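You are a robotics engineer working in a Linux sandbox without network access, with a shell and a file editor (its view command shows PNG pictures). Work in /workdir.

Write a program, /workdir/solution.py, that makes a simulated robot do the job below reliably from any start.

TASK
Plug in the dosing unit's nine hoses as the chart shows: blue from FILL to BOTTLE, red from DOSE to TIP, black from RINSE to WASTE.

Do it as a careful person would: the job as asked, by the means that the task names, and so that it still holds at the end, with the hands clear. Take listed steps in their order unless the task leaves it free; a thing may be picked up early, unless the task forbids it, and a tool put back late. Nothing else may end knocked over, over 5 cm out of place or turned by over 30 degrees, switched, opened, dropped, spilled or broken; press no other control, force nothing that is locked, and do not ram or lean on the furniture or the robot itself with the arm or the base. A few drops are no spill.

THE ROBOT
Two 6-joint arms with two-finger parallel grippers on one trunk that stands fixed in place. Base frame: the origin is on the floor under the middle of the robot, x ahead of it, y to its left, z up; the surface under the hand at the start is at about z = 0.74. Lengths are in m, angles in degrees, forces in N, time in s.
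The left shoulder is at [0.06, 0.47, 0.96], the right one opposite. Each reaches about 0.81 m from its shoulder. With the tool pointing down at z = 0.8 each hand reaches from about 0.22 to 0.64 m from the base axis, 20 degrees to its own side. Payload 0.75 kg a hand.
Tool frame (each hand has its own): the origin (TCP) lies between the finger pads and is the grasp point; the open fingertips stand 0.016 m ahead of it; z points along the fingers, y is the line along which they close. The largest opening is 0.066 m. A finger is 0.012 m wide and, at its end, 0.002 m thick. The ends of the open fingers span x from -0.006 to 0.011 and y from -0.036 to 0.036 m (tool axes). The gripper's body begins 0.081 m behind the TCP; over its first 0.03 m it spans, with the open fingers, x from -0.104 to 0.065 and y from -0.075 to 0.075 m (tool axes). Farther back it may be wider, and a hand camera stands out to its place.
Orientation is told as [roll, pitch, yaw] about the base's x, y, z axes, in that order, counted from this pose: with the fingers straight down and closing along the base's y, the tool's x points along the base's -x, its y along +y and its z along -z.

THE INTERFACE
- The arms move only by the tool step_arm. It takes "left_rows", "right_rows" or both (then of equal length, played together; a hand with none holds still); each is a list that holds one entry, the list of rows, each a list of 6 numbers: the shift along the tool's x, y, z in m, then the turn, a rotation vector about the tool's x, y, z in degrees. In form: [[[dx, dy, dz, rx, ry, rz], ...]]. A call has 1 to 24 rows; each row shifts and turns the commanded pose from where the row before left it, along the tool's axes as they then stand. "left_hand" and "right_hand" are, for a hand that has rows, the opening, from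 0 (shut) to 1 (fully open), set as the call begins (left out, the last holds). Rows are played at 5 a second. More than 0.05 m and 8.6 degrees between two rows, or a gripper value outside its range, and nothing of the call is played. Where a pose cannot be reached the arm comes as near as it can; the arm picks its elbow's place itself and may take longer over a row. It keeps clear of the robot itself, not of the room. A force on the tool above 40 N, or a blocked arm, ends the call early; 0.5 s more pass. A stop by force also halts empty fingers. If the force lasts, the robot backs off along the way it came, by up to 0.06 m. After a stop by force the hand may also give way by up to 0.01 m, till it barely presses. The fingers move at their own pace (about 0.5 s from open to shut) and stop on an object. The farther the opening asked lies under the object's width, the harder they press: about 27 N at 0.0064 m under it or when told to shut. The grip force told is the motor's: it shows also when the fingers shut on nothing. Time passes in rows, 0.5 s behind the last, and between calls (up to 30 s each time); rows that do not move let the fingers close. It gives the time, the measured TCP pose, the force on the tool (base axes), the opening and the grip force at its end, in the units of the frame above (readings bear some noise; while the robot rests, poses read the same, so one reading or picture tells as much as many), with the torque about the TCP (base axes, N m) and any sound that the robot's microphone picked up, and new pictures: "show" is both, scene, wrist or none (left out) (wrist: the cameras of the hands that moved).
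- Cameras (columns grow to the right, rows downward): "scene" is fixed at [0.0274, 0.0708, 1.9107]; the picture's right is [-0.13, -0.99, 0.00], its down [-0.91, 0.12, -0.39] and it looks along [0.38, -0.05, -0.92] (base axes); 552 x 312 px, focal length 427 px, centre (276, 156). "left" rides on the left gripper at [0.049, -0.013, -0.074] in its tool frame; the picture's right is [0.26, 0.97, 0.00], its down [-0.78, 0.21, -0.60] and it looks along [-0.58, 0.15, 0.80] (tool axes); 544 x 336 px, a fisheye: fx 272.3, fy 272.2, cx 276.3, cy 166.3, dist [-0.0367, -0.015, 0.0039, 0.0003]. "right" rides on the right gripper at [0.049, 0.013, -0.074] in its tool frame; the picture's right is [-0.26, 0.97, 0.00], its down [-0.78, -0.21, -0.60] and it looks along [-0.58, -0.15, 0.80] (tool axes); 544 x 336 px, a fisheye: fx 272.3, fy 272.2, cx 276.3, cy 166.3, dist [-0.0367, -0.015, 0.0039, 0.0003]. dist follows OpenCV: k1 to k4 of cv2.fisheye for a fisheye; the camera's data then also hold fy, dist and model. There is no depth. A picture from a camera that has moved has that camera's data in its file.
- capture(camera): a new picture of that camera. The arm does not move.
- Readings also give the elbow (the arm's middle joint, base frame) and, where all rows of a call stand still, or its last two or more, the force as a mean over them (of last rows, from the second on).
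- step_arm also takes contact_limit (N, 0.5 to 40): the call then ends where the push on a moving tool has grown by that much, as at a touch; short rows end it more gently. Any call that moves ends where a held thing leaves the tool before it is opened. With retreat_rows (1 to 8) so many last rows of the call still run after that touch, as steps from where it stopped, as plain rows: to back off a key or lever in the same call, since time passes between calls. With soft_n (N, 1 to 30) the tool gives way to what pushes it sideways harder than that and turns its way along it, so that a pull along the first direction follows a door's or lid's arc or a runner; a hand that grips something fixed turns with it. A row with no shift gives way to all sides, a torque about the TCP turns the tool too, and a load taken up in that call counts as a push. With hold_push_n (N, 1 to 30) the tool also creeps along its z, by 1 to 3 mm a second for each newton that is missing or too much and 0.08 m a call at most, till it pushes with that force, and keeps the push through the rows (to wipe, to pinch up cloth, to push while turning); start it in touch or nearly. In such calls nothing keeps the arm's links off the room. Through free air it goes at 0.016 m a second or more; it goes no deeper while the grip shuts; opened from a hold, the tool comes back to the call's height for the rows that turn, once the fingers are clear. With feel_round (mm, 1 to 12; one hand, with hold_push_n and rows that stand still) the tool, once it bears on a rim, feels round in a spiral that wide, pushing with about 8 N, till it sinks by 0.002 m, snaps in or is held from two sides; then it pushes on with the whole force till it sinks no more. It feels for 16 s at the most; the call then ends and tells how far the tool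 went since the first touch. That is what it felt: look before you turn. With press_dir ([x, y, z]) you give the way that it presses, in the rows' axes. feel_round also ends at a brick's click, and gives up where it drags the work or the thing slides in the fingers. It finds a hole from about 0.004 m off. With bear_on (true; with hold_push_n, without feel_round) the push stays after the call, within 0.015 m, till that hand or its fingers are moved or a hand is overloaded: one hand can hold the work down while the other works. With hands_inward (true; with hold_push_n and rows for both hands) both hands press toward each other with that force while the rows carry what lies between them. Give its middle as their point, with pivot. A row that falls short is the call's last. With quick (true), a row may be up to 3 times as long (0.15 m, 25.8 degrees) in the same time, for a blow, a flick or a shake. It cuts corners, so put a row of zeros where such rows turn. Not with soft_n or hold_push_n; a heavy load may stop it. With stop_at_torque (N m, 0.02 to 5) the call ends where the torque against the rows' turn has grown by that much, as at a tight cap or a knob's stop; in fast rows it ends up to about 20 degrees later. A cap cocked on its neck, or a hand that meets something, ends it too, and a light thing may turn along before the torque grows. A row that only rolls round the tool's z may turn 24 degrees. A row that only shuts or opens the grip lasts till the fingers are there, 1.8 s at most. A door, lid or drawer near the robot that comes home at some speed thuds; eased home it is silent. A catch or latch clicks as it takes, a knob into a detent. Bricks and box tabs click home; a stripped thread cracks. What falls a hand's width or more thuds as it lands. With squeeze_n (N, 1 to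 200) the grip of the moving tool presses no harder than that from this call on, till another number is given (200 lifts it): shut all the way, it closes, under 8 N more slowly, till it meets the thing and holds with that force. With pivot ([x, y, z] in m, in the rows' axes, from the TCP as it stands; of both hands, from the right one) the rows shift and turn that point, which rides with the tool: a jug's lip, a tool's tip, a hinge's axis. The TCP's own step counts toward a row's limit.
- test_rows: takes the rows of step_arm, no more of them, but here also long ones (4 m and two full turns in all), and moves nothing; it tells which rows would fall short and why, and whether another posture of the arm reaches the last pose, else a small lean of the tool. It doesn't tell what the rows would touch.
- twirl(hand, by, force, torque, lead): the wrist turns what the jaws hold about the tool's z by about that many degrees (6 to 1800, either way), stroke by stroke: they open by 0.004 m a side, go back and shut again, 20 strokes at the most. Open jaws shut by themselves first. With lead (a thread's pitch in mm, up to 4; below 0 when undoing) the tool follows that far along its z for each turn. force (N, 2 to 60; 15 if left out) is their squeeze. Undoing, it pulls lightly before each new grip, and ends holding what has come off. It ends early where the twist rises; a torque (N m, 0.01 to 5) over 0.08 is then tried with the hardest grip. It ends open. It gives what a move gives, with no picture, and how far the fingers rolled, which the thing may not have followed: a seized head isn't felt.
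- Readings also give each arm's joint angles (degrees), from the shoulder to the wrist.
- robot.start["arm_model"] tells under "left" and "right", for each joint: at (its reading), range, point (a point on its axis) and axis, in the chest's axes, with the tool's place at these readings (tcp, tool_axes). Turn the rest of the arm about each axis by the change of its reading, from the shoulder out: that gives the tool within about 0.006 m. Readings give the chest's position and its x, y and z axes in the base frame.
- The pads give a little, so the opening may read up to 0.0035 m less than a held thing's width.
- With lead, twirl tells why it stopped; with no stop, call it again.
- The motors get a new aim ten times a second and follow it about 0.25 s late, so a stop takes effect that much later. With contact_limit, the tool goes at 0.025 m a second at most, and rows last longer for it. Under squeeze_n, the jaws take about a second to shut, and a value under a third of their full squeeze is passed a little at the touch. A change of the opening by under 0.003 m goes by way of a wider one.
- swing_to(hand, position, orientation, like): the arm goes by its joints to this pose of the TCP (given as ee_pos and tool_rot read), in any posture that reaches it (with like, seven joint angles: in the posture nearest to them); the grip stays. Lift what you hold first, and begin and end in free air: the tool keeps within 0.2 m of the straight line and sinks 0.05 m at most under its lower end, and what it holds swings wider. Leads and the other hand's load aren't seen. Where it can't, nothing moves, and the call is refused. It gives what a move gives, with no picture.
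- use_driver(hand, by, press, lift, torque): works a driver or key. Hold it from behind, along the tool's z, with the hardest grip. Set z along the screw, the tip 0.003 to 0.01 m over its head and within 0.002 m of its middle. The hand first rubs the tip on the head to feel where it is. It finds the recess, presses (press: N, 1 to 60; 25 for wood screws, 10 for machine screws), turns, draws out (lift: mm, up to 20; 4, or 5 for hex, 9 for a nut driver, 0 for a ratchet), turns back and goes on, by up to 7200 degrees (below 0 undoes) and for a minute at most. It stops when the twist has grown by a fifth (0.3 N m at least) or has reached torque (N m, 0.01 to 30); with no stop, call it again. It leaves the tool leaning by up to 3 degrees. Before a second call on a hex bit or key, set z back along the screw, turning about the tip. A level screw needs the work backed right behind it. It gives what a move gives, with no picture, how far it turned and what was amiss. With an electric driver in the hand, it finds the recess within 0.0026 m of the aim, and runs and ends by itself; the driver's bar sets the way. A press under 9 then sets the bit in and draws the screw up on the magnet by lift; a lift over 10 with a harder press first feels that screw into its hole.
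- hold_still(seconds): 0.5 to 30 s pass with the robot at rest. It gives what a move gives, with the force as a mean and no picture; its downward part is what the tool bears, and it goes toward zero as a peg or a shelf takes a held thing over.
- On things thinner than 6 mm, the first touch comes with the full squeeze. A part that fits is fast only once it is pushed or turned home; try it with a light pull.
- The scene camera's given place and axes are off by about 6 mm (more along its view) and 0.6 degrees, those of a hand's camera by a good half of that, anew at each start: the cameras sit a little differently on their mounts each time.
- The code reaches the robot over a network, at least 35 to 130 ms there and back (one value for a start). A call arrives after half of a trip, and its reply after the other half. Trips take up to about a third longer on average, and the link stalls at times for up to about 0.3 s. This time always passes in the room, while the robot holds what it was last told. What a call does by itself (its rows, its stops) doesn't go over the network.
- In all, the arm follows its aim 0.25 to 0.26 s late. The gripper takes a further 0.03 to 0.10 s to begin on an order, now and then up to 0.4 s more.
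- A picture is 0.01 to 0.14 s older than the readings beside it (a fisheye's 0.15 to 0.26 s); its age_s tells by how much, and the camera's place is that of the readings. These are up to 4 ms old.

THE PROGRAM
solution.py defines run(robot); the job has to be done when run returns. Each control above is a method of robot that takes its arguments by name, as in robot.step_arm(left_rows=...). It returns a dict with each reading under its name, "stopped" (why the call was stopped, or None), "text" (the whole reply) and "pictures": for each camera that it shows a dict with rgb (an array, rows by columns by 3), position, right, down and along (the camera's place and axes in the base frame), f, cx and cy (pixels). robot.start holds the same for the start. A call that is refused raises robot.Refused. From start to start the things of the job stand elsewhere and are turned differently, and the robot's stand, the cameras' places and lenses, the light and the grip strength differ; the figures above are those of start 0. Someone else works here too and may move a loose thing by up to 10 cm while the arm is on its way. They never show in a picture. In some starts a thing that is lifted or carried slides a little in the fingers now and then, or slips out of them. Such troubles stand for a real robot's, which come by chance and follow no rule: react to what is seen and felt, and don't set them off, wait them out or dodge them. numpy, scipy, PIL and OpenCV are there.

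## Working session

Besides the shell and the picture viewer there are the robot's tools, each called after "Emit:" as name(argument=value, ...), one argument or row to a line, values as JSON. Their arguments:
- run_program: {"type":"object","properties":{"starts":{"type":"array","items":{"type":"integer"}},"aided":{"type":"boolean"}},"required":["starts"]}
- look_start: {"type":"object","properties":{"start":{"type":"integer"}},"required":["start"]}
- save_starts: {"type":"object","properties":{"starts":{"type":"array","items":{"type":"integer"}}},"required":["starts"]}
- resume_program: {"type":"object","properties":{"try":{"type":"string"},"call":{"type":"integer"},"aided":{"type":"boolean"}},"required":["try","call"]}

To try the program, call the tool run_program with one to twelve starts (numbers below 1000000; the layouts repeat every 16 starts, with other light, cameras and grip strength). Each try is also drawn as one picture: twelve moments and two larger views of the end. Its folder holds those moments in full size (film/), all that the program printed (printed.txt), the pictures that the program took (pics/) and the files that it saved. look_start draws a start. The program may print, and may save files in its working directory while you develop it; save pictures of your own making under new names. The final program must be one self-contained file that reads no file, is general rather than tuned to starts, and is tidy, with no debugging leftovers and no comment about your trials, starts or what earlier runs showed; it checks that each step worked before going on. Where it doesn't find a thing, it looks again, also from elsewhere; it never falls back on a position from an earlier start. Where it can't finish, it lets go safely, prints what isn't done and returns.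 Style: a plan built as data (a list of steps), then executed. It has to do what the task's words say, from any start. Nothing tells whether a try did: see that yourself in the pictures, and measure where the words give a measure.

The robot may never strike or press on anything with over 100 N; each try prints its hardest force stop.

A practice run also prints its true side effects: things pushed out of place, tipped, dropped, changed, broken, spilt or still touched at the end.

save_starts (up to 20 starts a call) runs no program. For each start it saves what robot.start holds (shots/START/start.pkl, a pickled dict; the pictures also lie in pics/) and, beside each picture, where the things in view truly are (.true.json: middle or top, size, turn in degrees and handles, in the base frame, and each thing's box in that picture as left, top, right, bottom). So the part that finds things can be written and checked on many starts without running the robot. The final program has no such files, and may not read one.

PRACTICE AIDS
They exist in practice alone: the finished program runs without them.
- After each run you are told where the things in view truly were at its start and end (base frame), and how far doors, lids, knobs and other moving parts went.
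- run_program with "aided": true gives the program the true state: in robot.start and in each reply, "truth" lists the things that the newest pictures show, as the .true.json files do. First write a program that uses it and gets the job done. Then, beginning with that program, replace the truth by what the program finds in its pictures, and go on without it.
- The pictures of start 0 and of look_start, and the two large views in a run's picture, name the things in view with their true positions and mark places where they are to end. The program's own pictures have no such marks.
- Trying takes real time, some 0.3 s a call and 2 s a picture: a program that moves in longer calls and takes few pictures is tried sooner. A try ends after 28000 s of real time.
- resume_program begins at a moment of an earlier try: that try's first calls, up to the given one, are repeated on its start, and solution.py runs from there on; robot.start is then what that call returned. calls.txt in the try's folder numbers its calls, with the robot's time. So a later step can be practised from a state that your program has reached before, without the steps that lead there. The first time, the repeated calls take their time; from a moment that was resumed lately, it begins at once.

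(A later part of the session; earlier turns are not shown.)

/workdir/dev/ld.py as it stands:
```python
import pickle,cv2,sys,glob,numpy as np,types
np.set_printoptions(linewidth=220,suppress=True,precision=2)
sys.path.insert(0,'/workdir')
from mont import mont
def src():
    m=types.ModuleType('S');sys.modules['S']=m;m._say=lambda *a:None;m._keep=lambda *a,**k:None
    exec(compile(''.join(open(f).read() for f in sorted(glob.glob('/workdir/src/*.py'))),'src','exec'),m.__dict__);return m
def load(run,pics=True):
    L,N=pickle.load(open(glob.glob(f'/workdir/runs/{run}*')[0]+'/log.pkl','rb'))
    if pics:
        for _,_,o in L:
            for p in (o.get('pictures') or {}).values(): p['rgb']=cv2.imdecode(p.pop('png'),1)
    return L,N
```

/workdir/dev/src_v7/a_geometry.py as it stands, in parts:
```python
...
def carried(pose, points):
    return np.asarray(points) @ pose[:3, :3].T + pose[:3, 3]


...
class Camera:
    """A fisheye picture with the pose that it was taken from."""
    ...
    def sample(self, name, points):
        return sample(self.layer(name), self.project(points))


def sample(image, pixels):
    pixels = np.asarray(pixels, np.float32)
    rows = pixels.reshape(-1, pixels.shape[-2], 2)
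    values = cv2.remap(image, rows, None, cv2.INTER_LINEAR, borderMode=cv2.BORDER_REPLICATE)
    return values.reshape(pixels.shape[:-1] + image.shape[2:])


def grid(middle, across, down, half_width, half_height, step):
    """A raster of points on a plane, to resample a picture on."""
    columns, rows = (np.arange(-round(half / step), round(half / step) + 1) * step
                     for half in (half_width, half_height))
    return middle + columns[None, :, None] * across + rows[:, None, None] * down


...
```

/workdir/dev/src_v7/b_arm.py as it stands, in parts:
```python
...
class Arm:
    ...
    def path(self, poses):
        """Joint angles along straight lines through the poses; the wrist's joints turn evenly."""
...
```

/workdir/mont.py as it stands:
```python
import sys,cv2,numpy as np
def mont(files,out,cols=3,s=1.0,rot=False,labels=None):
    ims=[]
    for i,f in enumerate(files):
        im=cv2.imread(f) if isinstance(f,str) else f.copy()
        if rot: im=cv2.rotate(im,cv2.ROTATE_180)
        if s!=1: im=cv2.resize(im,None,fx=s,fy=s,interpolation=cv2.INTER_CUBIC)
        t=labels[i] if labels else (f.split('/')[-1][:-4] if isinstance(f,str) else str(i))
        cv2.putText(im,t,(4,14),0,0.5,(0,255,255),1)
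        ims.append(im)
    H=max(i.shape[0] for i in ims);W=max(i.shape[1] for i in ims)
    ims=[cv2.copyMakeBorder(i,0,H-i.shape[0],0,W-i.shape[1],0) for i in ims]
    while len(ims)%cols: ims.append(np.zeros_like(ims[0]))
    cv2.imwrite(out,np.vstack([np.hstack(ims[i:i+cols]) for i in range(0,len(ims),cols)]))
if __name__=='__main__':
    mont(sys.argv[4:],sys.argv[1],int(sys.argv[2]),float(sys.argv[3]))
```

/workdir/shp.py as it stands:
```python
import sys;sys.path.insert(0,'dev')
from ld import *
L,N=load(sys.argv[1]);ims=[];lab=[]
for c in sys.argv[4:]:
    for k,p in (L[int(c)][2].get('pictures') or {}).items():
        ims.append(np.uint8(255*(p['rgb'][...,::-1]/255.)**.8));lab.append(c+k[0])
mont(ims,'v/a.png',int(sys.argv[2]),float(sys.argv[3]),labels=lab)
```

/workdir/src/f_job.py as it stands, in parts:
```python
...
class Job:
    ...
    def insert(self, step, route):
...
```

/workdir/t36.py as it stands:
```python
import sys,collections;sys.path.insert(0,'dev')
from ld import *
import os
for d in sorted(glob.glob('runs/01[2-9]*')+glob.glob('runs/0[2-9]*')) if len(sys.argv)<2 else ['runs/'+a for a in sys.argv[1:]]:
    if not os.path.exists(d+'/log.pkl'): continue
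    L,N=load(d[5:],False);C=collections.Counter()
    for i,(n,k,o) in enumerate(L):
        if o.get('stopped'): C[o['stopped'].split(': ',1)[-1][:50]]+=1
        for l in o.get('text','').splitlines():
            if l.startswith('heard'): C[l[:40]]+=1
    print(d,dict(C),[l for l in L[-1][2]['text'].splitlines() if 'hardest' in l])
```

```bash
cd /workdir && cat src/d_plugs.py
```

```text
# ---------------------------------------------------------------- plugs and hoses

# A plug's frame: origin in the middle of its hexagonal body, x toward the metal nose, z up.
BODY, CORNER, NOSE, NOSE_RADIUS, SLEEVE, SLEEVE_RADII = 0.012, 0.00693, 0.0215, 0.0026, 0.021, (0.004, 0.003)
HOSE, HOME_DEPTH = 0.24, 0.0085
# Heights of a plug that lies on the table, and on the ledge between the rows of sockets.
LYING, LEDGE = 0.006 - SOCKET_HEIGHT, 0.031
CORNERS = np.array([[0, np.cos(a), np.sin(a)] for a in np.arange(7) * np.pi / 3]) * CORNER
FLATS = direction(CORNERS[:-1] + CORNERS[1:])
# Kinds of edges: the outline across and along the plug, that of the nose, and inner edges across and along.
END, SIDE, METAL, CREASE, RIDGE = range(5)
LYING_SPREAD = (0.003, 0.003, 1e-5, 0.05, 0.02, 0.1)
CELL = 0.0015


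def seat(socket, depth):
    """The pose of a plug whose nose is so deep in a socket."""
    return frame(SOCKETS[socket] + (depth - NOSE) * X)


def plug_outline(eye, roll=0.0):
    """A plug's edges as seen from a point in its frame: points, tangents, outward ways and kinds."""
    rolled = frame(turn=roll * X)[:3, :3]
    edges, eye = [], eye @ rolled
    facing = ((eye - CORNERS[:-1]) * FLATS).sum(1) > 0
    for i in range(6):
        if facing[i] or facing[i - 1]:
            kind = RIDGE if facing[i] and facing[i - 1] else SIDE
            edges.append((CORNERS[i] - BODY * X, CORNERS[i] + BODY * X, CORNERS[i], 8, kind))
        for end in (X, -X):
            cap = end @ eye > BODY
            if facing[i] or cap:
                edges.append((CORNERS[i] + BODY * end, CORNERS[i + 1] + BODY * end, FLATS[i] if cap else end, 3,
                              CREASE if cap and facing[i] else END))
    across = direction(np.cross(X, eye))
    for side in (across, -across):
        edges.append((SLEEVE_RADII[0] * side - BODY * X, SLEEVE_RADII[1] * side - SLEEVE * X, side, 4, SIDE))
        edges.append((NOSE_RADIUS * side + BODY * X, NOSE_RADIUS * side + (NOSE - 0.002) * X, side, 4, METAL))
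    ahead = direction(np.cross(eye, across))
    for angle in (-0.7, 0, 0.7):
        way = np.cos(angle) * ahead + np.sin(angle) * across
        place, along = (NOSE - 0.002) * X + 0.0022 * way, 0.0008 * direction(np.cross(way, eye))
        edges.append((place - along, place + along, way, 1, METAL))
    top = direction(eye * [0, 1, 1])
    for angle in np.linspace(-1.2, 1.2, 5):
        way = np.cos(angle) * top + np.sin(angle) * across
        place, along = SLEEVE_RADII[1] * way - SLEEVE * X, 0.0009 * np.cross(X, way)
        edges.append((place - along, place + along, way, 1, CREASE))
    rows = [(a + (0.05 + 0.9 * (k + 0.5) / count) * (b - a), (b - a) / count, direction(outward), kind)
            for a, b, outward, count, kind in edges for k in range(count)]
    points, tangents, outward, kinds = map(np.array, zip(*rows))
    sight = points[:, None] + direction(eye - points)[:, None] * np.linspace(-0.02, 0.02, 41)[:, None]
    along, radius = sight[..., 0], norm(sight[..., 1:])
    in_body = (np.abs(along) < BODY) & ((sight @ FLATS.T).max(-1) < 0.0063)
    in_ends = np.where(along > 0, (along < NOSE) & (radius < NOSE_RADIUS + 0.0005), radius < SLEEVE_RADII[0])
    in_ends &= np.abs(along) > BODY
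    hidden = np.where(kinds == METAL, in_body[:, 21:].any(1),
                      np.where(points[:, 0] < -BODY - 1e-6, in_body.any(1), in_ends[:, 21:].any(1)))
    return *(vectors[~hidden] @ rolled.T for vectors in (points, tangents, outward)), kinds[~hidden]


def lattice(*reaches, step=0.001):
    """All points with coordinates up to these reaches either way."""
    spans = [np.arange(-round(reach / step), round(reach / step) + 1) * step for reach in reaches]
    return np.stack(np.meshgrid(*spans), -1).reshape(-1, len(reaches))


def search_plug(camera, colour, pose, shifts, turns, close, prices=0.0):
    """Tries a plug's outline at each shift and turn (a pose, a roll and a price): the best score, pose and roll."""
    best, usual = (-9, pose, 0.0), None
    for turn, roll, price in turns:
        seen = camera.seen_from(pose @ turn)
        points, tangents, outward, kinds = plug_outline(seen.eye, roll)
        middles, normals = seen.edge_normals(points, tangents, outward)
        weights = np.take((1, 0.35, 1, 1, 0.35) if close else (1, 1, 3, 0, 0), kinds)
        lengths = norm(seen.project(points + tangents) - middles) * weights
        usual = usual or lengths.sum()
        pixels = seen.project(points + (shifts @ turn[:3, :3])[:, None])
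        own, light = (-(sample(camera.slopes(name, 1.2), pixels) * normals).sum(-1) for name in (colour, "light"))
        support = np.tanh(edge_strength(kinds, own, light, colour, close) / 0.05)
        if close:
            support -= 0.6 * sample(camera.clutter(), pixels)
        scores = support @ lengths / (usual if close else lengths.sum()) - prices - price
        if scores.max() > best[0]:
            best = scores.max(), pose @ frame(shifts[scores.argmax()]) @ turn, roll
    return best


def edge_strength(kinds, own, light, colour, close):
    """Picks the contrast that each kind of edge shows. From close by a black plug mirrors its surroundings."""
    outline = np.abs(own) if close and colour == "black" else own
    return np.choose(kinds, [outline, outline, np.abs(light) if close else 0.83 * light, np.abs(light), np.abs(light)])


def fit_plug(camera, colour, pose, roll, spread, close):
    """Refines a plug's pose on its edges; spread tells how far it may be off along and about its axes."""
    change, prior = np.zeros(6), np.diag(1 / np.square(spread))
    for reach in (3, 2, 1.5):
        seen = camera.seen_from(pose @ frame(change[:3], change[3:]))
        points, tangents, outward, kinds = plug_outline(seen.eye, roll)
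        pixels, normals = seen.edge_normals(points, tangents, outward)
        own, light = (fall_profiles(camera.layer(name), pixels, normals, reach) for name in (colour, "light"))
        offsets, strength = peak(edge_strength(kinds[:, None], own, light, colour, close))
        slopes = np.array([((seen.project(carried(frame(step[:3], step[3:]), points)) - pixels) * normals).sum(1)
                           for step in 1e-5 * np.eye(6)]).T / 1e-5
        wanted = offsets / 2 + slopes @ change
        for _ in range(5):
            weighted = slopes.T * (strength > 0.02) / (0.5 + (wanted - slopes @ change) ** 2 * 2 / reach)
            change = np.linalg.solve(weighted @ slopes + prior, weighted @ wanted)
    return pose @ frame(change[:3], change[3:])


def tipped(pitch):
    """A plug's pose over the place where it would lie flat, when its hose holds its tail up."""
    return frame(BODY * np.sin(pitch) * Z, pitch * Y)


def lying_turns(yaws, pitches):
    """The ways in which a plug may lie, for search_plug; angles in degrees."""
    return [(frame(turn=yaw * DEG * Z) @ tipped(pitch * DEG), roll * DEG, pitch / 500)
            for pitch in pitches for yaw in yaws for roll in ((0, 30) if pitch else (0,))]


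def behind_fingers(eye, points, gap):
    """Which points a finger hides from the eye (all in the tool's frame)."""
    hidden = False
    for side in (1, -1):
        inner, outer = (FINGER_EDGES[k] * [1, side, 1] + side * (gap - FULL_GAP) / 2 * Y for k in (0, 2))
        core, within = (inner[1] + outer[1]) / 2 - eye, True
        for a, b in (inner, outer):
            normal = direction(np.cross(a - eye, b - eye))
            within = within & (direction(points - eye) @ normal * np.sign(core @ normal) > -0.03)
        hidden = hidden | within
    return hidden


def behind_boxes(eye, points, boxes):
    hidden = np.zeros(points.shape[:-1], bool)
    steepness = 1 / (points - eye + 1e-9)
    for box in boxes:
        first, second = (box[0] - eye) * steepness, (box[1] - eye) * steepness
        enter, leave = np.minimum(first, second).max(-1), np.maximum(first, second).min(-1)
        hidden |= (enter < leave) & (enter < 1) & (leave > 0)
    return hidden


def disc(radius):
    return cv2.getStructuringElement(cv2.MORPH_ELLIPSE, (2 * round(radius / CELL) + 1,) * 2)


@dataclass(eq=False)
class Plug:
    """A lying plug: its pose as if it lay flat, and how far it is tipped from there."""
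    colour: str
    score: float = 0.0
    distance: float = 0.0
    level: float = LYING
    pose: np.ndarray = None
    pitch: float = 0.0

    def set(self, pose):
        self.pose = frame([*pose[:2, 3], self.level], heading(pose) * Z)
        self.pitch = float(np.arcsin(-pose[2, 0]).clip(0))
        return self

    @property
    def place(self):
        return self.pose[:3, 3]

    def is_like(self, other):
        along, across, _ = np.abs(carried(inverse(self.pose), other.place))
        return self.colour == other.colour and along < 0.02 and across < 0.009


class Bench:
    """What lies on the table (in the unit's frame), kept up from the newest pictures."""

    def __init__(self):
        xs, ys = (np.arange(low, high, CELL) for low, high in BENCH.T)
        self.points = np.stack(np.meshgrid(xs, ys, [LYING - 0.002], indexing="ij"), -1)[:, :, 0]
        self.maps = {colour: np.zeros(self.points.shape[:2], np.float32) for colour in COLOURS}
        self.seen = {colour: np.zeros(self.points.shape[:2], bool) for colour in COLOURS}
        self.plugs, self.misses = [], []

    @staticmethod
    def cells(points):
        """Column and row of points in the maps."""
        return (np.asarray(points)[..., 1::-1] - BENCH[0, ::-1]) / CELL

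    def at(self, image, points):
        on_table = ((points[..., :2] > BENCH[0]) & (points[..., :2] < BENCH[1])).all(-1)
        return sample(image, self.cells(points).reshape(-1, 1, 2)).reshape(on_table.shape) * on_table

    def update(self, camera, tool, gap, screens):
        """Takes in a picture; screens are boxes that hide the table."""
        near = norm(self.points - camera.eye) < min(0.42, 2 * (camera.eye[2] - LYING))
        points = self.points[near]
        pixels = camera.project(points)
        into_tool = inverse(tool)
        shown, by_unit = np.zeros_like(near), np.zeros_like(near)
        by_unit[near] = behind_boxes(camera.eye, points, UNIT_BOXES + [[-0.004], [0.004]])
        shown[near] = (camera.shows(pixels, 6) & ~by_unit[near] & ~behind_boxes(camera.eye, points, screens)
                       & ~behind_fingers(carried(into_tool, camera.eye), carried(into_tool, points), gap))
        if shown.sum() < 2000:
            return
        everywhere = np.zeros(near.shape + (2,), np.float32)
        everywhere[near] = pixels
        light = sample(camera.layer("light"), everywhere)
        usual, fresh = np.median(light[shown]), {}
        for colour, gain in (("blue", 190), ("red", 150)):
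            tint = sample(camera.layer(colour), everywhere)
            fresh[colour] = (tint - np.median(tint[shown])) * gain / np.exp(usual) * shown
        # The unit counts as dark, so that the shadow at its foot is not taken for a hose.
        ground = np.where(shown, np.minimum(cv2.blur(light, (3, 3)), usual + 0.15), (usual - 0.1) * ~by_unit)
        ground = cv2.morphologyEx(ground.astype(np.float32), cv2.MORPH_CLOSE, disc(0.02))
        coloured = cv2.dilate(np.maximum(fresh["blue"], fresh["red"]).clip(0), disc(0.003))
        fresh["black"] = ((ground - light - 0.1) / 0.55 - 2 * coloured) * shown
        inner = cv2.erode(np.uint8(shown), disc(0.011)).astype(np.float32)
        found, covered = [], behind_boxes(10 * Z, self.points, screens) & ~shown
        for colour in COLOURS:
            self.seen[colour][shown], self.seen[colour][covered] = True, False
            self.maps[colour][shown], self.maps[colour][covered] = fresh[colour][shown].clip(0, 1), 0
            found += self.plugs_in(camera, colour, inner)
        for old in self.plugs:
            again = [plug for plug in found if plug.is_like(old)]
            if (again and norm(old.place - again[0].place) < 0.004
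                    and old.score > again[0].score and old.distance < 0.87 * again[0].distance):
                found[found.index(again[0])] = old
            elif not again and (self.at(inner, old.place) < 0.5
                                or old.score > 0.7 and self.at(self.thickness(old.colour), old.place) > 0.55):
                found.append(old)
        self.plugs = found

    def thickness(self, colour):
        return cv2.GaussianBlur(self.maps[colour], (0, 0), 0.004 / CELL)

    def plugs_in(self, camera, colour, inner):
        """The plugs of one colour in a picture: thick ends of hoses that have a plug's outline."""
        found, evidence = [], self.maps[colour]
        thickness = self.thickness(colour) * inner
        patch = grid(np.zeros(3), X, Y, 0.018, 0.003, 0.003)
        onward = grid(0.038 * X, Y, X, 0.004, 0.008, 0.002)
        for spot in maxima(thickness, 11, 0.45 if colour == "black" else 0.62)[:12]:
            poses = [frame([*self.points[spot][:2], LYING], angle * Z) for angle in np.arange(18) * np.pi / 18]
            along = poses[np.argmax([self.at(evidence, carried(pose, patch)).sum() for pose in poses])]
            least = 0.47 if colour == "black" else 0.57
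            for pitches, reach in (((0,), 0.007), ((0, 15), 0.02)):
                options = []
                for flip in (0, np.pi):
                    score, pose, roll = search_plug(camera, colour, along @ frame(turn=flip * Z), lattice(reach, 0.007, 0),
                                                    lying_turns((0, 5, -5, 10, -10), pitches), False)
                    behind, ahead = (self.at(evidence, carried(pose, way * onward)).max(1).mean() for way in (-1, 1))
                    options.append((score - 0.3 * (1 - np.tanh(3 * (behind - ahead))), flip, pose, roll))
                score, _, pose, roll = max(options)
                if score > least or thickness[spot] + score < 0.75 or norm(pose[:3, 3] - camera.eye) > 0.22:
                    break
            _keep("candidate", colour=colour, pose=pose, score=score, thick=thickness[spot])
            if score > least:
                plug = Plug(colour, score, norm(pose[:3, 3] - camera.eye))
                found.append(plug.set(fit_plug(camera, colour, pose, roll, LYING_SPREAD, False)))
        return [plug for plug in found if not any(other.is_like(plug) and other.score > plug.score for other in found)]

    def trace(self, plug, end=None):
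        """The likeliest course of a plug's hose, free or to a given end, and how well the maps bear it out."""
        step, bends = 0.006, np.array([-14, -7, -3, 0, 3, 7, 14]) * DEG
        evidence = np.maximum(self.maps[plug.colour], np.float32(0.32) * ~self.seen[plug.colour])
        evidence = cv2.GaussianBlur(evidence, (0, 0), 0.8)
        paths = carried(plug.pose, -BODY * X)[None, None]
        headings, scores = np.array([heading(plug.pose) + np.pi]), np.zeros(1)
        for left in reversed(range(round((HOSE - BODY - SLEEVE) / step))):
            parents = np.repeat(np.arange(len(paths)), len(bends))
            headings = (headings[:, None] + bends).ravel()
            ends = paths[parents, -1] + step * np.c_[np.cos(headings), np.sin(headings), 0 * headings]
            scores = (scores[:, None] - 12 * bends ** 2).ravel() + np.tanh(2 * self.at(evidence, ends))
            short = 0 * scores if end is None else (norm(ends[:, :2] - end[:2]) - left * step - 0.03).clip(0)
            order = np.argsort(300 * short - scores)
            states = np.round(np.c_[ends[order, :2] / 0.002, headings[order] / (5 * DEG)])
            keep = order[np.sort(np.unique(states, axis=0, return_index=True)[1])[:150]]
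            paths = np.concatenate([paths[parents[keep]], ends[keep, None]], 1)
            headings, scores = headings[keep], scores[keep]
        return paths[0], np.tanh(2 * self.at(evidence, paths[0])).mean() - 10 * short[keep[0]]

    def hoses(self, colour):
        """The plugs of a colour that have a hose, each with its course."""
        traced = [(plug, *self.trace(plug)) for plug in self.plugs if plug.colour == colour]
        return [(plug, course) for plug, course, support in traced if support > 0.58]

    def hose_to(self, colour, socket):
        """The plug and course of the hose whose other end sits in a socket, or None."""
        end, best = SOCKETS[socket] - 0.034 * X, (-np.inf, None)
        for plug in self.plugs:
            if plug.colour == colour and norm(plug.place - end) < HOSE + 0.01:
                course, support = self.trace(plug, end)
                score = support - 0.15 * self.doubt(plug)
                if score > best[0] and support > max(0.5, self.trace(plug)[1] - 0.15):
                    best = score, (plug, course)
        return best[1]

    def hose_from(self, colour, socket):
        """The same from the hose's course alone, for when its free plug is not to be seen."""
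        course, _ = self.trace(Plug(colour).set(seat(socket, HOME_DEPTH)))
        way = direction(course[-1] - course[-3])
        plug = Plug(colour).set(frame(course[-1] + BODY * way, np.arctan2(way[1], way[0]) * Z))
        return plug, course[::-1]

    def doubt(self, plug):
        """How often a grip at a plug's place has failed."""
        return sum(norm(plug.place - miss) < 0.025 for miss in self.misses)

    def expect(self, colour, place):
        """Notes that a hose may now lie anywhere within its length of a place."""
        self.seen[colour] &= norm(self.points[..., :2] - place[:2]) > HOSE + 0.04

    def forget(self, plug, course):
        """Takes a hose that was lifted off the maps."""
        line = np.vstack([carried(plug.pose, NOSE * X), course, course[-1] + 6 * (course[-1] - course[-2])])
        cv2.polylines(self.maps[plug.colour], [np.int32(self.cells(line))], False, 0, round(0.022 / CELL))
        self.plugs = [other for other in self.plugs if other.colour != plug.colour
                      or min(norm(other.place - plug.place) - 0.01, norm(other.place - line[-1]) - 0.035) > 0]

    def free_sides(self, pose, colour):
        """How far the table is free to the left and to the right (rows) along a plug or a piece of hose."""
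        sides = np.arange(7, 31) / 1000
        points = carried(pose, lattice(0.012, 0, 0, step=0.003)[:, None] + np.array([Y, -Y])[:, None, None] * sides[:, None])
        taken = sides == sides[-1]
        for other in COLOURS:
            filled = self.at(self.maps[other], points) > 0.5
            taken = taken | filled & ((other != colour) | (np.cumsum(~filled, -1) > 0) | (sides > 0.019))
        return sides[taken.argmax(-1)]

    def room(self, pose, colour):
        """The least of that; 0 if another hose lies across."""
        over = carried(pose, lattice(0.009, 0.006, 0, step=0.003))
        if any((self.at(self.maps[other], over) > 0.6).sum() > 2 for other in COLOURS if other != colour):
            return 0.0
        return self.free_sides(pose, colour).min()

    def crowding(self, place):
        """How much lies close round a place."""
        offsets = lattice(0.045, 0.045, 0, step=0.003)
        weights = np.exp(-(norm(offsets) / 0.025) ** 2)
        return sum(self.at(evidence, place + offsets) @ weights for evidence in self.maps.values()) / 30
```

```bash
cd /workdir && python3 t36.py 023_start38 023_start62 | cut -c1-600; grep -n -B14 -A8 "stopped" runs/023_start38/dbg.txt | cut -c1-190 | head -70; cat t44.py
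```

```text
runs/023_start38 {'heard: snap': 17, 'the force on the tool passed its limit at 104 N (t': 1} ['stops so far: 1, the hardest at 104 N']
runs/023_start62 {'heard: snap': 18, 'the force on the tool passed its limit at 47 N (th': 1, 'the force on the tool passed its limit at 40 N (th': 1} ['stops so far: 2, the hardest at 47 N']
513-[566 949.9]     touch -3.08 [ 0.5 -0.3  6.8]
514-[567 950.8]   down -0.37 [0.39 2.66 0.  ] [-0.4  0.4 -0.9]
515-[569 959.2]   held [-0.04  0.05  9.65] off [-0.41  0.05  2.78 -9.99  2.03  0.  ] scores 0.35 0.39 SLID 11.9
516-[570 964.6]   align 17 [0.25 0.28 0.21]
517-[570 964.6]   held [-0.26 -0.01  9.91] off [ 0.31 -0.05 -0.16  8.62 -0.44  0.04] scores 0.39 0.39  11.9
518-[571 967.3]   align 29 [0.13 0.27 0.37]
519-[571 967.3]   held [-0.26  0.08  9.9 ] off [ 0.3   0.03 -0.15 13.33 -0.28  0.11] scores 0.36 0.36  11.9
520-[571 967.3]     steer [-14.58  -4.9   -0.63]
521-[572 968.3]     steer [-5.63  4.66 -1.11]
522-[572 968.3]     steer [-5.63  4.66 -1.11]
523-[573 969.1]     steer [-3.25  2.05  0.82]
524-[574 969.9]     steer [-2.44  0.92  0.49]
525-[575 970.7]     push 0.0 [-1.73  0.21 -0.2 ] [ 0. -0.  0.] [-7.1  8.5  1. ] 11.9 0
526-[576 971.5]     push 1.5 [ 0.1   0.35 -0.48] [-0.02 -0.02  0.19] [-8.1  6.6  2.1] 11.9 0
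527:[577 972.5]     push stopped the left arm stopped: stopped in row 1 (left hand): the force on the tool passed its limit at 104 N (the readings are from after the stop); the commanded pos
528-[579 976.3]   align None [0.13 0.27 0.37]
529-[579 976.3]   held [-2.48  0.11  8.28] off [  1.76   0.07   2.18  13.4  -22.4    2.3 ] scores 0.03 0.34 SLID 11.9
530-[580 979.5]   align None [0.13 0.27 0.37]
531-[580 979.5]   held [-2.6  -0.22  8.4 ] off [ 0.12 -0.32 -0.13 11.09 -0.16  0.17] scores 0.35 0.38  12.3
532-[580 979.5]     steer [-3.53  0.88 16.81]
533-[580 979.5]     steer [-3.53  0.88 16.81]
534-[580 979.5]     steer [-3.53  0.88 16.81]
535-[580 979.5]     steer [-3.53  0.88 16.81]
import sys;sys.path.insert(0,'dev')
from ld import *
L,N=load(sys.argv[1],False); s=sys.argv[2]
for c in range(int(sys.argv[3]),int(sys.argv[4])+1):
    n,k,o=L[c]
    if s+'_ee_pos' in o: print(c,n[:5],len(k.get(s+'_rows',[[]])[0]),o['time'],'gap',o[s+'_finger_gap'],o[s+'_ee_pos'],o[s+'_tool_rot'],np.delete(o[s+'_joint angles'],2),o[s+'_ft_force'],(o['stopped'] or '')[:60],list((o.get('pictures') or {}).keys()))
```

```bash
cd /workdir && python3 t44.py 023_start38 left 566 581 | cut -c1-230; python3 - <<'EOF'
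import sys;sys.path.insert(0,'dev')
from ld import *
L,N=load('023_start38',False)
print(L[577][1]); print(L[577][2]['text'][:900])
EOF
python3 shp.py 023_start38 3 0.85 569 570 571 579 580 582
```

```text
566 step_ 1 949.9 gap 0.022 [0.3384, 0.208, 0.7587] [0.2, -20.8, 91.9] [ 49.8  37.3  99.2 -14.4  61.  150.6] [0.5, -0.3, 6.8]  []
567 step_ 2 950.8 gap 0.022 [0.3384, 0.2079, 0.7587] [0.2, -20.7, 92.0] [ 49.8  37.3  99.2 -14.3  61.  150.6] [-0.4, 0.4, -0.9]  []
568 step_ 3 956.8 gap 0.0126 [0.3403, 0.208, 0.7595] [0.0, -20.5, 92.0] [ 49.6  37.1  99.1 -14.4  60.8 150.5] [2.1, -3.0, -2.3]  []
569 step_ 9 959.2 gap 0.0119 [0.3438, 0.2048, 0.7963] [-1.2, -19.1, 92.5] [ 49.5  32.   99.3 -14.   63.9 149.6] [4.5, -4.2, -5.5]  ['left']
570 step_ 23 964.6 gap 0.0119 [0.4862, 0.0803, 0.8382] [4.3, -21.9, -4.0] [ 48.7  44.4  67.  -21.8  57.7  55.4] [-4.5, 5.7, 2.1]  ['left']
571 step_ 9 967.3 gap 0.0119 [0.4916, 0.0712, 0.8389] [3.2, -22.3, -4.3] [ 48.7  45.8  64.4 -21.1  57.6  54.4] [-6.7, 6.1, 2.0]  ['left']
572 step_ 1 968.3 gap 0.0119 [0.5005, 0.0804, 0.8384] [3.3, -22.3, -3.6] [ 47.4  45.8  64.3 -21.1  57.5  53.9] [-3.0, 2.3, 2.8]  []
573 step_ 1 969.1 gap 0.0119 [0.5028, 0.0779, 0.8402] [3.0, -22.5, -3.6] [ 47.4  46.2  63.2 -20.8  57.9  53.5] [-7.9, 8.3, 1.2]  []
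574 step_ 1 969.9 gap 0.0119 [0.5036, 0.0768, 0.8399] [3.0, -22.4, -3.6] [ 47.4  46.6  62.6 -20.8  58.1  53.4] [-8.0, 9.0, 1.7]  []
575 step_ 1 970.7 gap 0.0119 [0.5043, 0.0761, 0.8392] [3.0, -22.4, -3.6] [ 47.4  46.9  62.2 -20.7  58.3  53.3] [-7.1, 8.5, 1.0]  []
576 step_ 1 971.5 gap 0.0119 [0.5061, 0.0763, 0.8389] [3.1, -22.4, -3.8] [ 47.2  47.1  61.8 -20.6  58.4  52.9] [-8.1, 6.6, 2.1]  []
577 step_ 1 972.5 gap 0.0119 [0.5039, 0.0833, 0.8248] [4.1, -20.9, -3.7] [ 46.8  48.   62.6 -20.2  58.3  52.8] [0.2, -0.5, -2.8] stopped in row 1 (left hand): the force on the tool passed i []
578 step_ 2 973.5 gap 0.0119 [0.5052, 0.0821, 0.8278] [3.9, -21.0, -3.9] [ 46.7  47.9  62.2 -20.1  58.5  52.4] [5.1, -7.1, -3.4]  []
579 step_ 11 976.3 gap 0.0119 [0.4903, 0.0805, 0.839] [3.1, -21.9, -3.9] [ 48.   44.3  67.1 -21.   56.6  54.5] [9.7, -12.1, -3.2]  ['left']
580 step_ 12 979.5 gap 0.0123 [0.5013, 0.0798, 0.8518] [-14.6, -1.5, -2.3] [37.8 48.2 55.5 11.9 67.1 31.4] [-4.5, 2.5, 2.2]  ['left']
581 step_ 1 980.5 gap 0.0123 [0.503, 0.0788, 0.8452] [-14.8, -1.7, -2.3] [37.7 48.9 55.4 12.1 66.2 31.2] [-4.8, 3.3, 3.1]  []
{'left_rows': [[[-0.001646824393250812, 0.00012524960002874286, 0.0007154581383702618, -0.0071446314588914615, 0.0034368770042625015, -0.005990353964353941]]]}
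time: 972.5
left_ee_pos: [0.5039, 0.0833, 0.8248]
left_tool_rot: [4.1, -20.9, -3.7]
left_ft_force: [0.2, -0.5, -2.8]
left_ft_torque: [-0.23, -0.06, -0.02]
left_finger_gap: 0.0119
left_finger_force: 32.9
left_joint angles: [46.8, 48.0, 0.0, 62.6, -20.2, 58.3, 52.8]
left_elbow: [0.2401, 0.279, 1.1169]
right_ee_pos: [0.3352, -0.4442, 1.0895]
right_tool_rot: [-2.4, -1.4, 1.5]
right_ft_force: [0.2, -0.5, -1.1]
right_ft_torque: [0.05, 0.0, -0.01]
right_finger_gap: 0.0655
right_finger_force: 0.0
right_joint angles: [7.2, -16.2, 0.0, 101.6, -2.6, 93.5, 5.5]
right_elbow: [0.0339, -0.4729, 1.265]
left joints allow a turn about the tool's z of: [220.0, -120.0]
chest position: [-0.0, -0.0, 0.9601]
chest axes: [[1.0, 0.0, 0.0], [0.0, 1.0, 0.0], [0.0, 0.0, 1.0]]
stops so far: 1, the hardest at 104 N
stopped in row 1 (left hand): the force on the tool passed its limit at 104 N (the readings are from af
```

View /workdir/v/a.png

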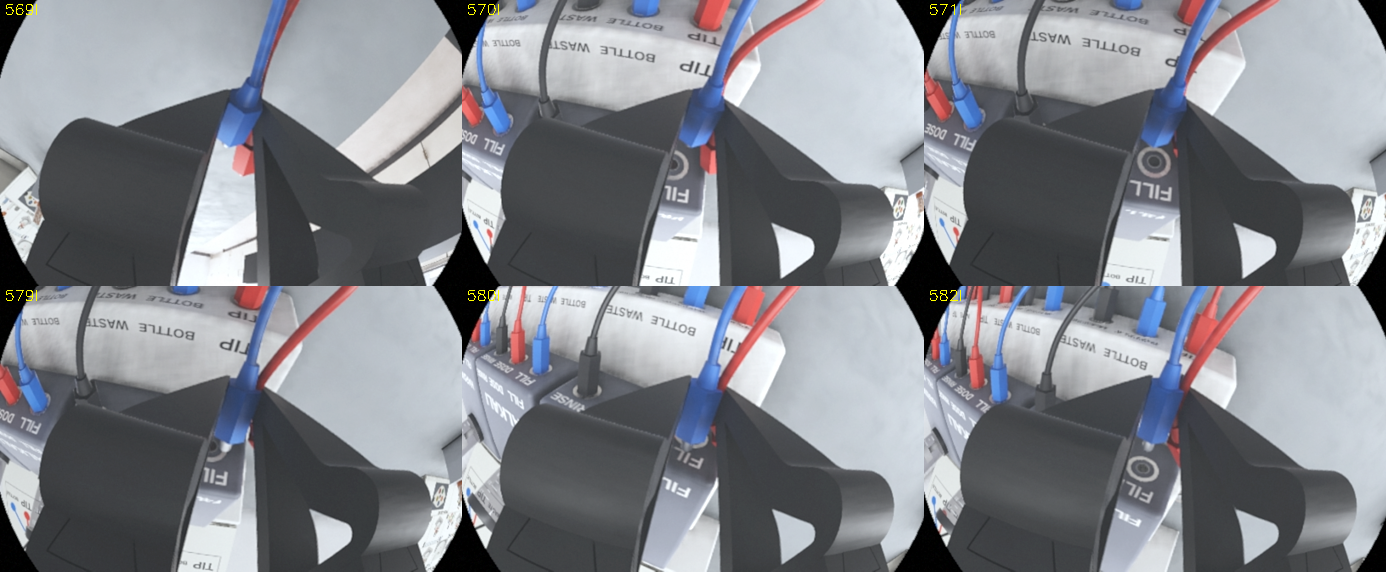

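```bash
cd /workdir && cat > t61.py <<'EOF'
"""Foreign colour that stays at the fingertips between the lift and the first picture at the socket."""
import sys;sys.path.insert(0,'dev')
from ld import *
import os
S=src()
out=[]
for run in sys.argv[1:]:
    if not os.path.exists(f'runs/{run}/log.pkl'): continue
    L,N=load(run,False)
    prev=None
    for i,(kind,c,k) in enumerate(N):
        if kind!='held': continue
        if N[i-1][0]!='align': prev=(c,k); continue
        if prev is None: continue
        cams=[]
        for cc,kk in (prev,(c,k)):
            p=dict(L[cc][2]['pictures'][kk['side']]); p['rgb']=cv2.imdecode(p.pop('png'),1); cams.append(S.Camera(p,kk['pose']))
        out.append((run,prev[0],c,k['colour'],k['side'],[cv2.imencode('.png',x.picture['rgb'])[1] for x in cams],{a:b for a,b in cams[1].picture.items() if a!='rgb'},k['pose'],k['prior']))
        prev=None
pickle.dump(out,open('v/pairs.pkl','wb')); print(len(out))
EOF
python3 t61.py $(ls runs | grep -E "^(02[0-7]|01[5-9])_") ; ls -la v/pairs.pkl
```

```text
835
-rw-r--r-- 1 agent agent 419899767 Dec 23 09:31 v/pairs.pkl
```

```bash
cd /workdir && cat > t62.py <<'EOF'
import sys;sys.path.insert(0,'dev')
from ld import *
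S=src()
P=pickle.load(open('v/pairs.pkl','rb'))
rows=[]
for n,(run,a,b,colour,side,ims,meta,pose,held) in enumerate(P):
    cams=[S.Camera(dict(meta,rgb=cv2.imdecode(x,1)),pose) for x in ims]
    pts=S.carried(held,S.grid(np.array([-0.012,0,-0.006]),S.X,S.Y,0.02,0.008,0.0005))
    v={}
    for o in ('red','blue'):
        if o==colour: continue
        m=np.minimum(*[c.sample(o,pts) for c in cams])
        v[o]=(m>0.35).sum()
    rows.append((max(v.values()),n,run,a,b,colour,v))
rows.sort(reverse=True,key=lambda r:r[0])
for r in rows[:25]: print(r)
ims=[];lab=[]
for r in rows[:12]:
    for x in P[r[1]][5]:
        ims.append(cv2.imdecode(x,1)[:230,150:400,::-1].copy());lab.append(f'{r[2]} {r[3]} {r[0]}')
mont(ims,'v/a.png',6,0.92,labels=lab)
EOF
python3 t62.py
```

```text
(np.int64(76), 414, '022_start37', 827, 828, 'red', {'blue': np.int64(76)})
(np.int64(4), 449, '023_start38', 569, 570, 'blue', {'red': np.int64(4)})
(np.int64(0), 0, '015_start1', 35, 39, 'blue', {'red': np.int64(0)})
(np.int64(0), 1, '015_start1', 66, 67, 'blue', {'red': np.int64(0)})
(np.int64(0), 2, '015_start1', 96, 100, 'red', {'blue': np.int64(0)})
(np.int64(0), 3, '015_start1', 125, 129, 'black', {'red': np.int64(0), 'blue': np.int64(0)})
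(np.int64(0), 4, '015_start1', 157, 158, 'red', {'blue': np.int64(0)})
(np.int64(0), 5, '015_start1', 184, 185, 'black', {'red': np.int64(0), 'blue': np.int64(0)})
(np.int64(0), 6, '015_start1', 217, 221, 'blue', {'red': np.int64(0)})
(np.int64(0), 7, '015_start1', 252, 256, 'red', {'blue': np.int64(0)})
(np.int64(0), 8, '015_start1', 282, 286, 'black', {'red': np.int64(0), 'blue': np.int64(0)})
(np.int64(0), 9, '015_start1', 314, 316, 'blue', {'red': np.int64(0)})
(np.int64(0), 10, '015_start1', 343, 344, 'red', {'blue': np.int64(0)})
(np.int64(0), 11, '015_start1', 413, 417, 'red', {'blue': np.int64(0)})
(np.int64(0), 12, '015_start1', 445, 449, 'blue', {'red': np.int64(0)})
(np.int64(0), 13, '015_start1', 482, 486, 'black', {'red': np.int64(0), 'blue': np.int64(0)})
(np.int64(0), 14, '015_start1', 514, 515, 'black', {'red': np.int64(0), 'blue': np.int64(0)})
(np.int64(0), 15, '015_start1', 609, 610, 'black', {'red': np.int64(0), 'blue': np.int64(0)})
(np.int64(0), 16, '015_start1', 671, 672, 'black', {'red': np.int64(0), 'blue': np.int64(0)})
(np.int64(0), 17, '015_start1', 768, 769, 'red', {'blue': np.int64(0)})
(np.int64(0), 18, '015_start1', 832, 833, 'blue', {'red': np.int64(0)})
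(np.int64(0), 19, '015_start3', 34, 38, 'blue', {'red': np.int64(0)})
(np.int64(0), 20, '015_start3', 66, 67, 'blue', {'red': np.int64(0)})
(np.int64(0), 21, '015_start3', 93, 97, 'red', {'blue': np.int64(0)})
(np.int64(0), 22, '015_start3', 124, 128, 'black', {'red': np.int64(0), 'blue': np.int64(0)})
```

View /workdir/v/a.png

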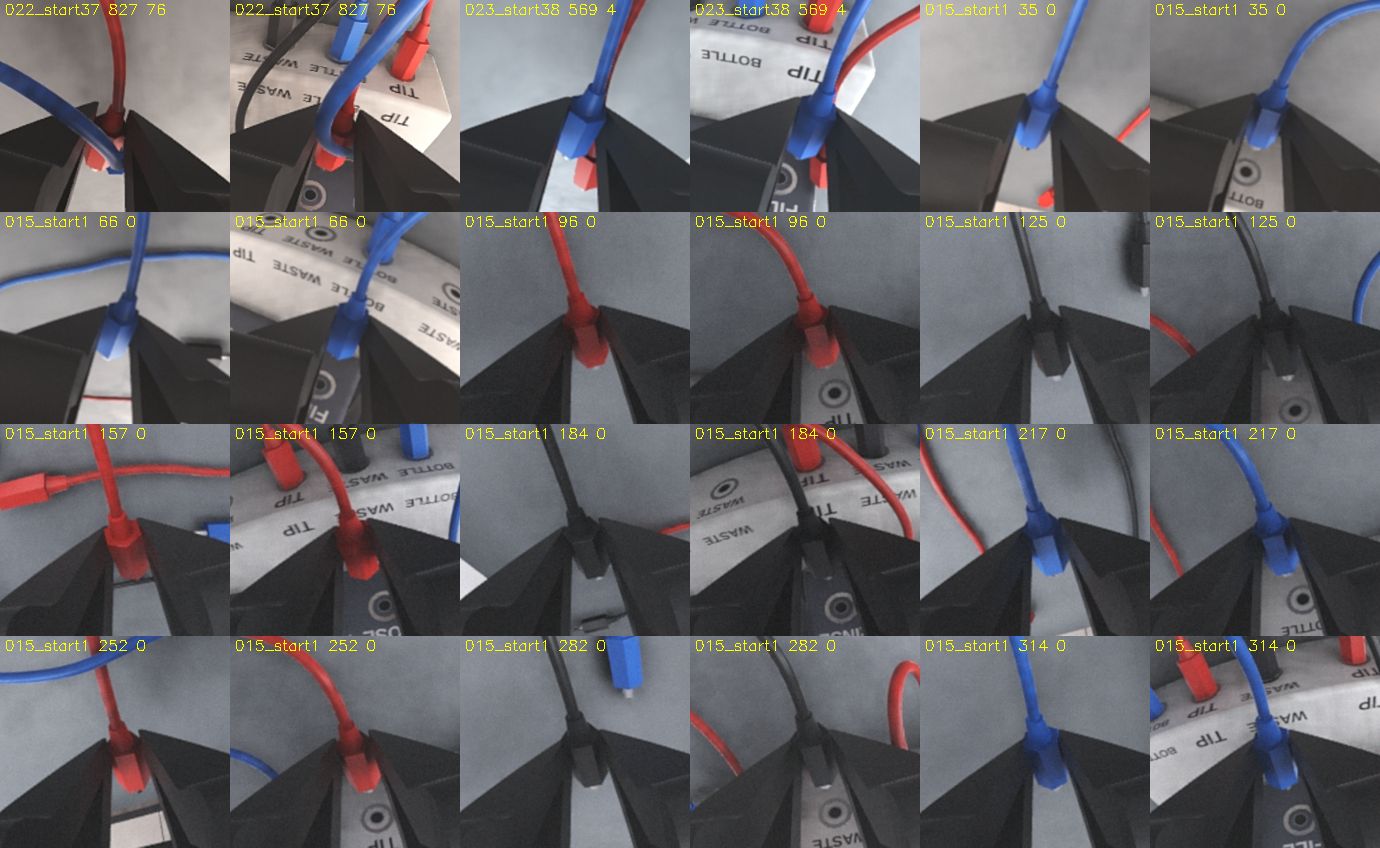

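```bash
cd /workdir && cat > t62.py <<'EOF'
import sys;sys.path.insert(0,'dev')
from ld import *
S=src()
P=pickle.load(open('v/pairs.pkl','rb'))
rows=[]
for n,(run,a,b,colour,side,ims,meta,pose,held) in enumerate(P):
    cams=[S.Camera(dict(meta,rgb=cv2.imdecode(x,1)),pose) for x in ims]
    pts=S.carried(held,S.grid(np.array([0.0,0,-0.006]),S.X,S.Y,0.03,0.009,0.0005))
    v={}
    for o in ('red','blue'):
        if o==colour: continue
        m=[c.sample(o,pts)>0.35 for c in cams]
        d=cv2.dilate(np.uint8(m[0]),np.ones((9,9)))>0
        v[o]=(int((d&m[1]).sum()),int(m[0].sum()),int(m[1].sum()))
    rows.append((max(x[0] for x in v.values()),max(x[2] for x in v.values()),n,run,a,b,colour,v))
rows.sort(reverse=True,key=lambda r:r[0])
for r in rows[:8]: print(r)
print()
rows.sort(reverse=True,key=lambda r:r[1])
for r in rows[:14]: print(r)
ims=[];lab=[]
for r in rows[:12]:
    for x in P[r[2]][5]:
        ims.append(cv2.imdecode(x,1)[:230,150:400,::-1].copy());lab.append(f'{r[3]} {r[4]} {r[1]}')
mont(ims,'v/a.png',6,0.92,labels=lab)
EOF
python3 t62.py
```

```text
(160, 947, 414, '022_start37', 827, 828, 'red', {'blue': (160, 192, 947)})
(101, 161, 449, '023_start38', 569, 570, 'blue', {'red': (101, 22, 161)})
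(0, 0, 0, '015_start1', 35, 39, 'blue', {'red': (0, 0, 0)})
(0, 0, 1, '015_start1', 66, 67, 'blue', {'red': (0, 0, 0)})
(0, 0, 2, '015_start1', 96, 100, 'red', {'blue': (0, 0, 0)})
(0, 0, 3, '015_start1', 125, 129, 'black', {'red': (0, 0, 0), 'blue': (0, 0, 0)})
(0, 0, 4, '015_start1', 157, 158, 'red', {'blue': (0, 0, 0)})
(0, 0, 5, '015_start1', 184, 185, 'black', {'red': (0, 0, 0), 'blue': (0, 0, 0)})

(160, 947, 414, '022_start37', 827, 828, 'red', {'blue': (160, 192, 947)})
(0, 211, 708, '027_start30', 713, 714, 'blue', {'red': (0, 0, 211)})
(0, 172, 314, '021_start37', 239, 242, 'blue', {'red': (0, 0, 172)})
(101, 161, 449, '023_start38', 569, 570, 'blue', {'red': (101, 22, 161)})
(0, 153, 617, '026_start28', 52, 53, 'red', {'blue': (0, 0, 153)})
(0, 123, 160, '019_start27', 437, 441, 'red', {'blue': (0, 0, 123)})
(0, 106, 323, '021_start37', 556, 557, 'blue', {'red': (0, 0, 106)})
(0, 67, 228, '020_start0', 522, 523, 'red', {'blue': (0, 0, 67)})
(0, 34, 779, '027_start59', 597, 598, 'blue', {'red': (0, 0, 34)})
(0, 31, 218, '019_start31', 606, 607, 'blue', {'red': (0, 0, 31)})
(0, 25, 635, '027_start19', 578, 579, 'blue', {'red': (0, 0, 25)})
(0, 22, 44, '016_start4', 211, 212, 'black', {'red': (0, 0, 22), 'blue': (0, 0, 0)})
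(0, 22, 575, '023_start52', 616, 617, 'blue', {'red': (0, 0, 22)})
(0, 19, 539, '023_start47', 577, 578, 'blue', {'red': (0, 0, 19)})
```

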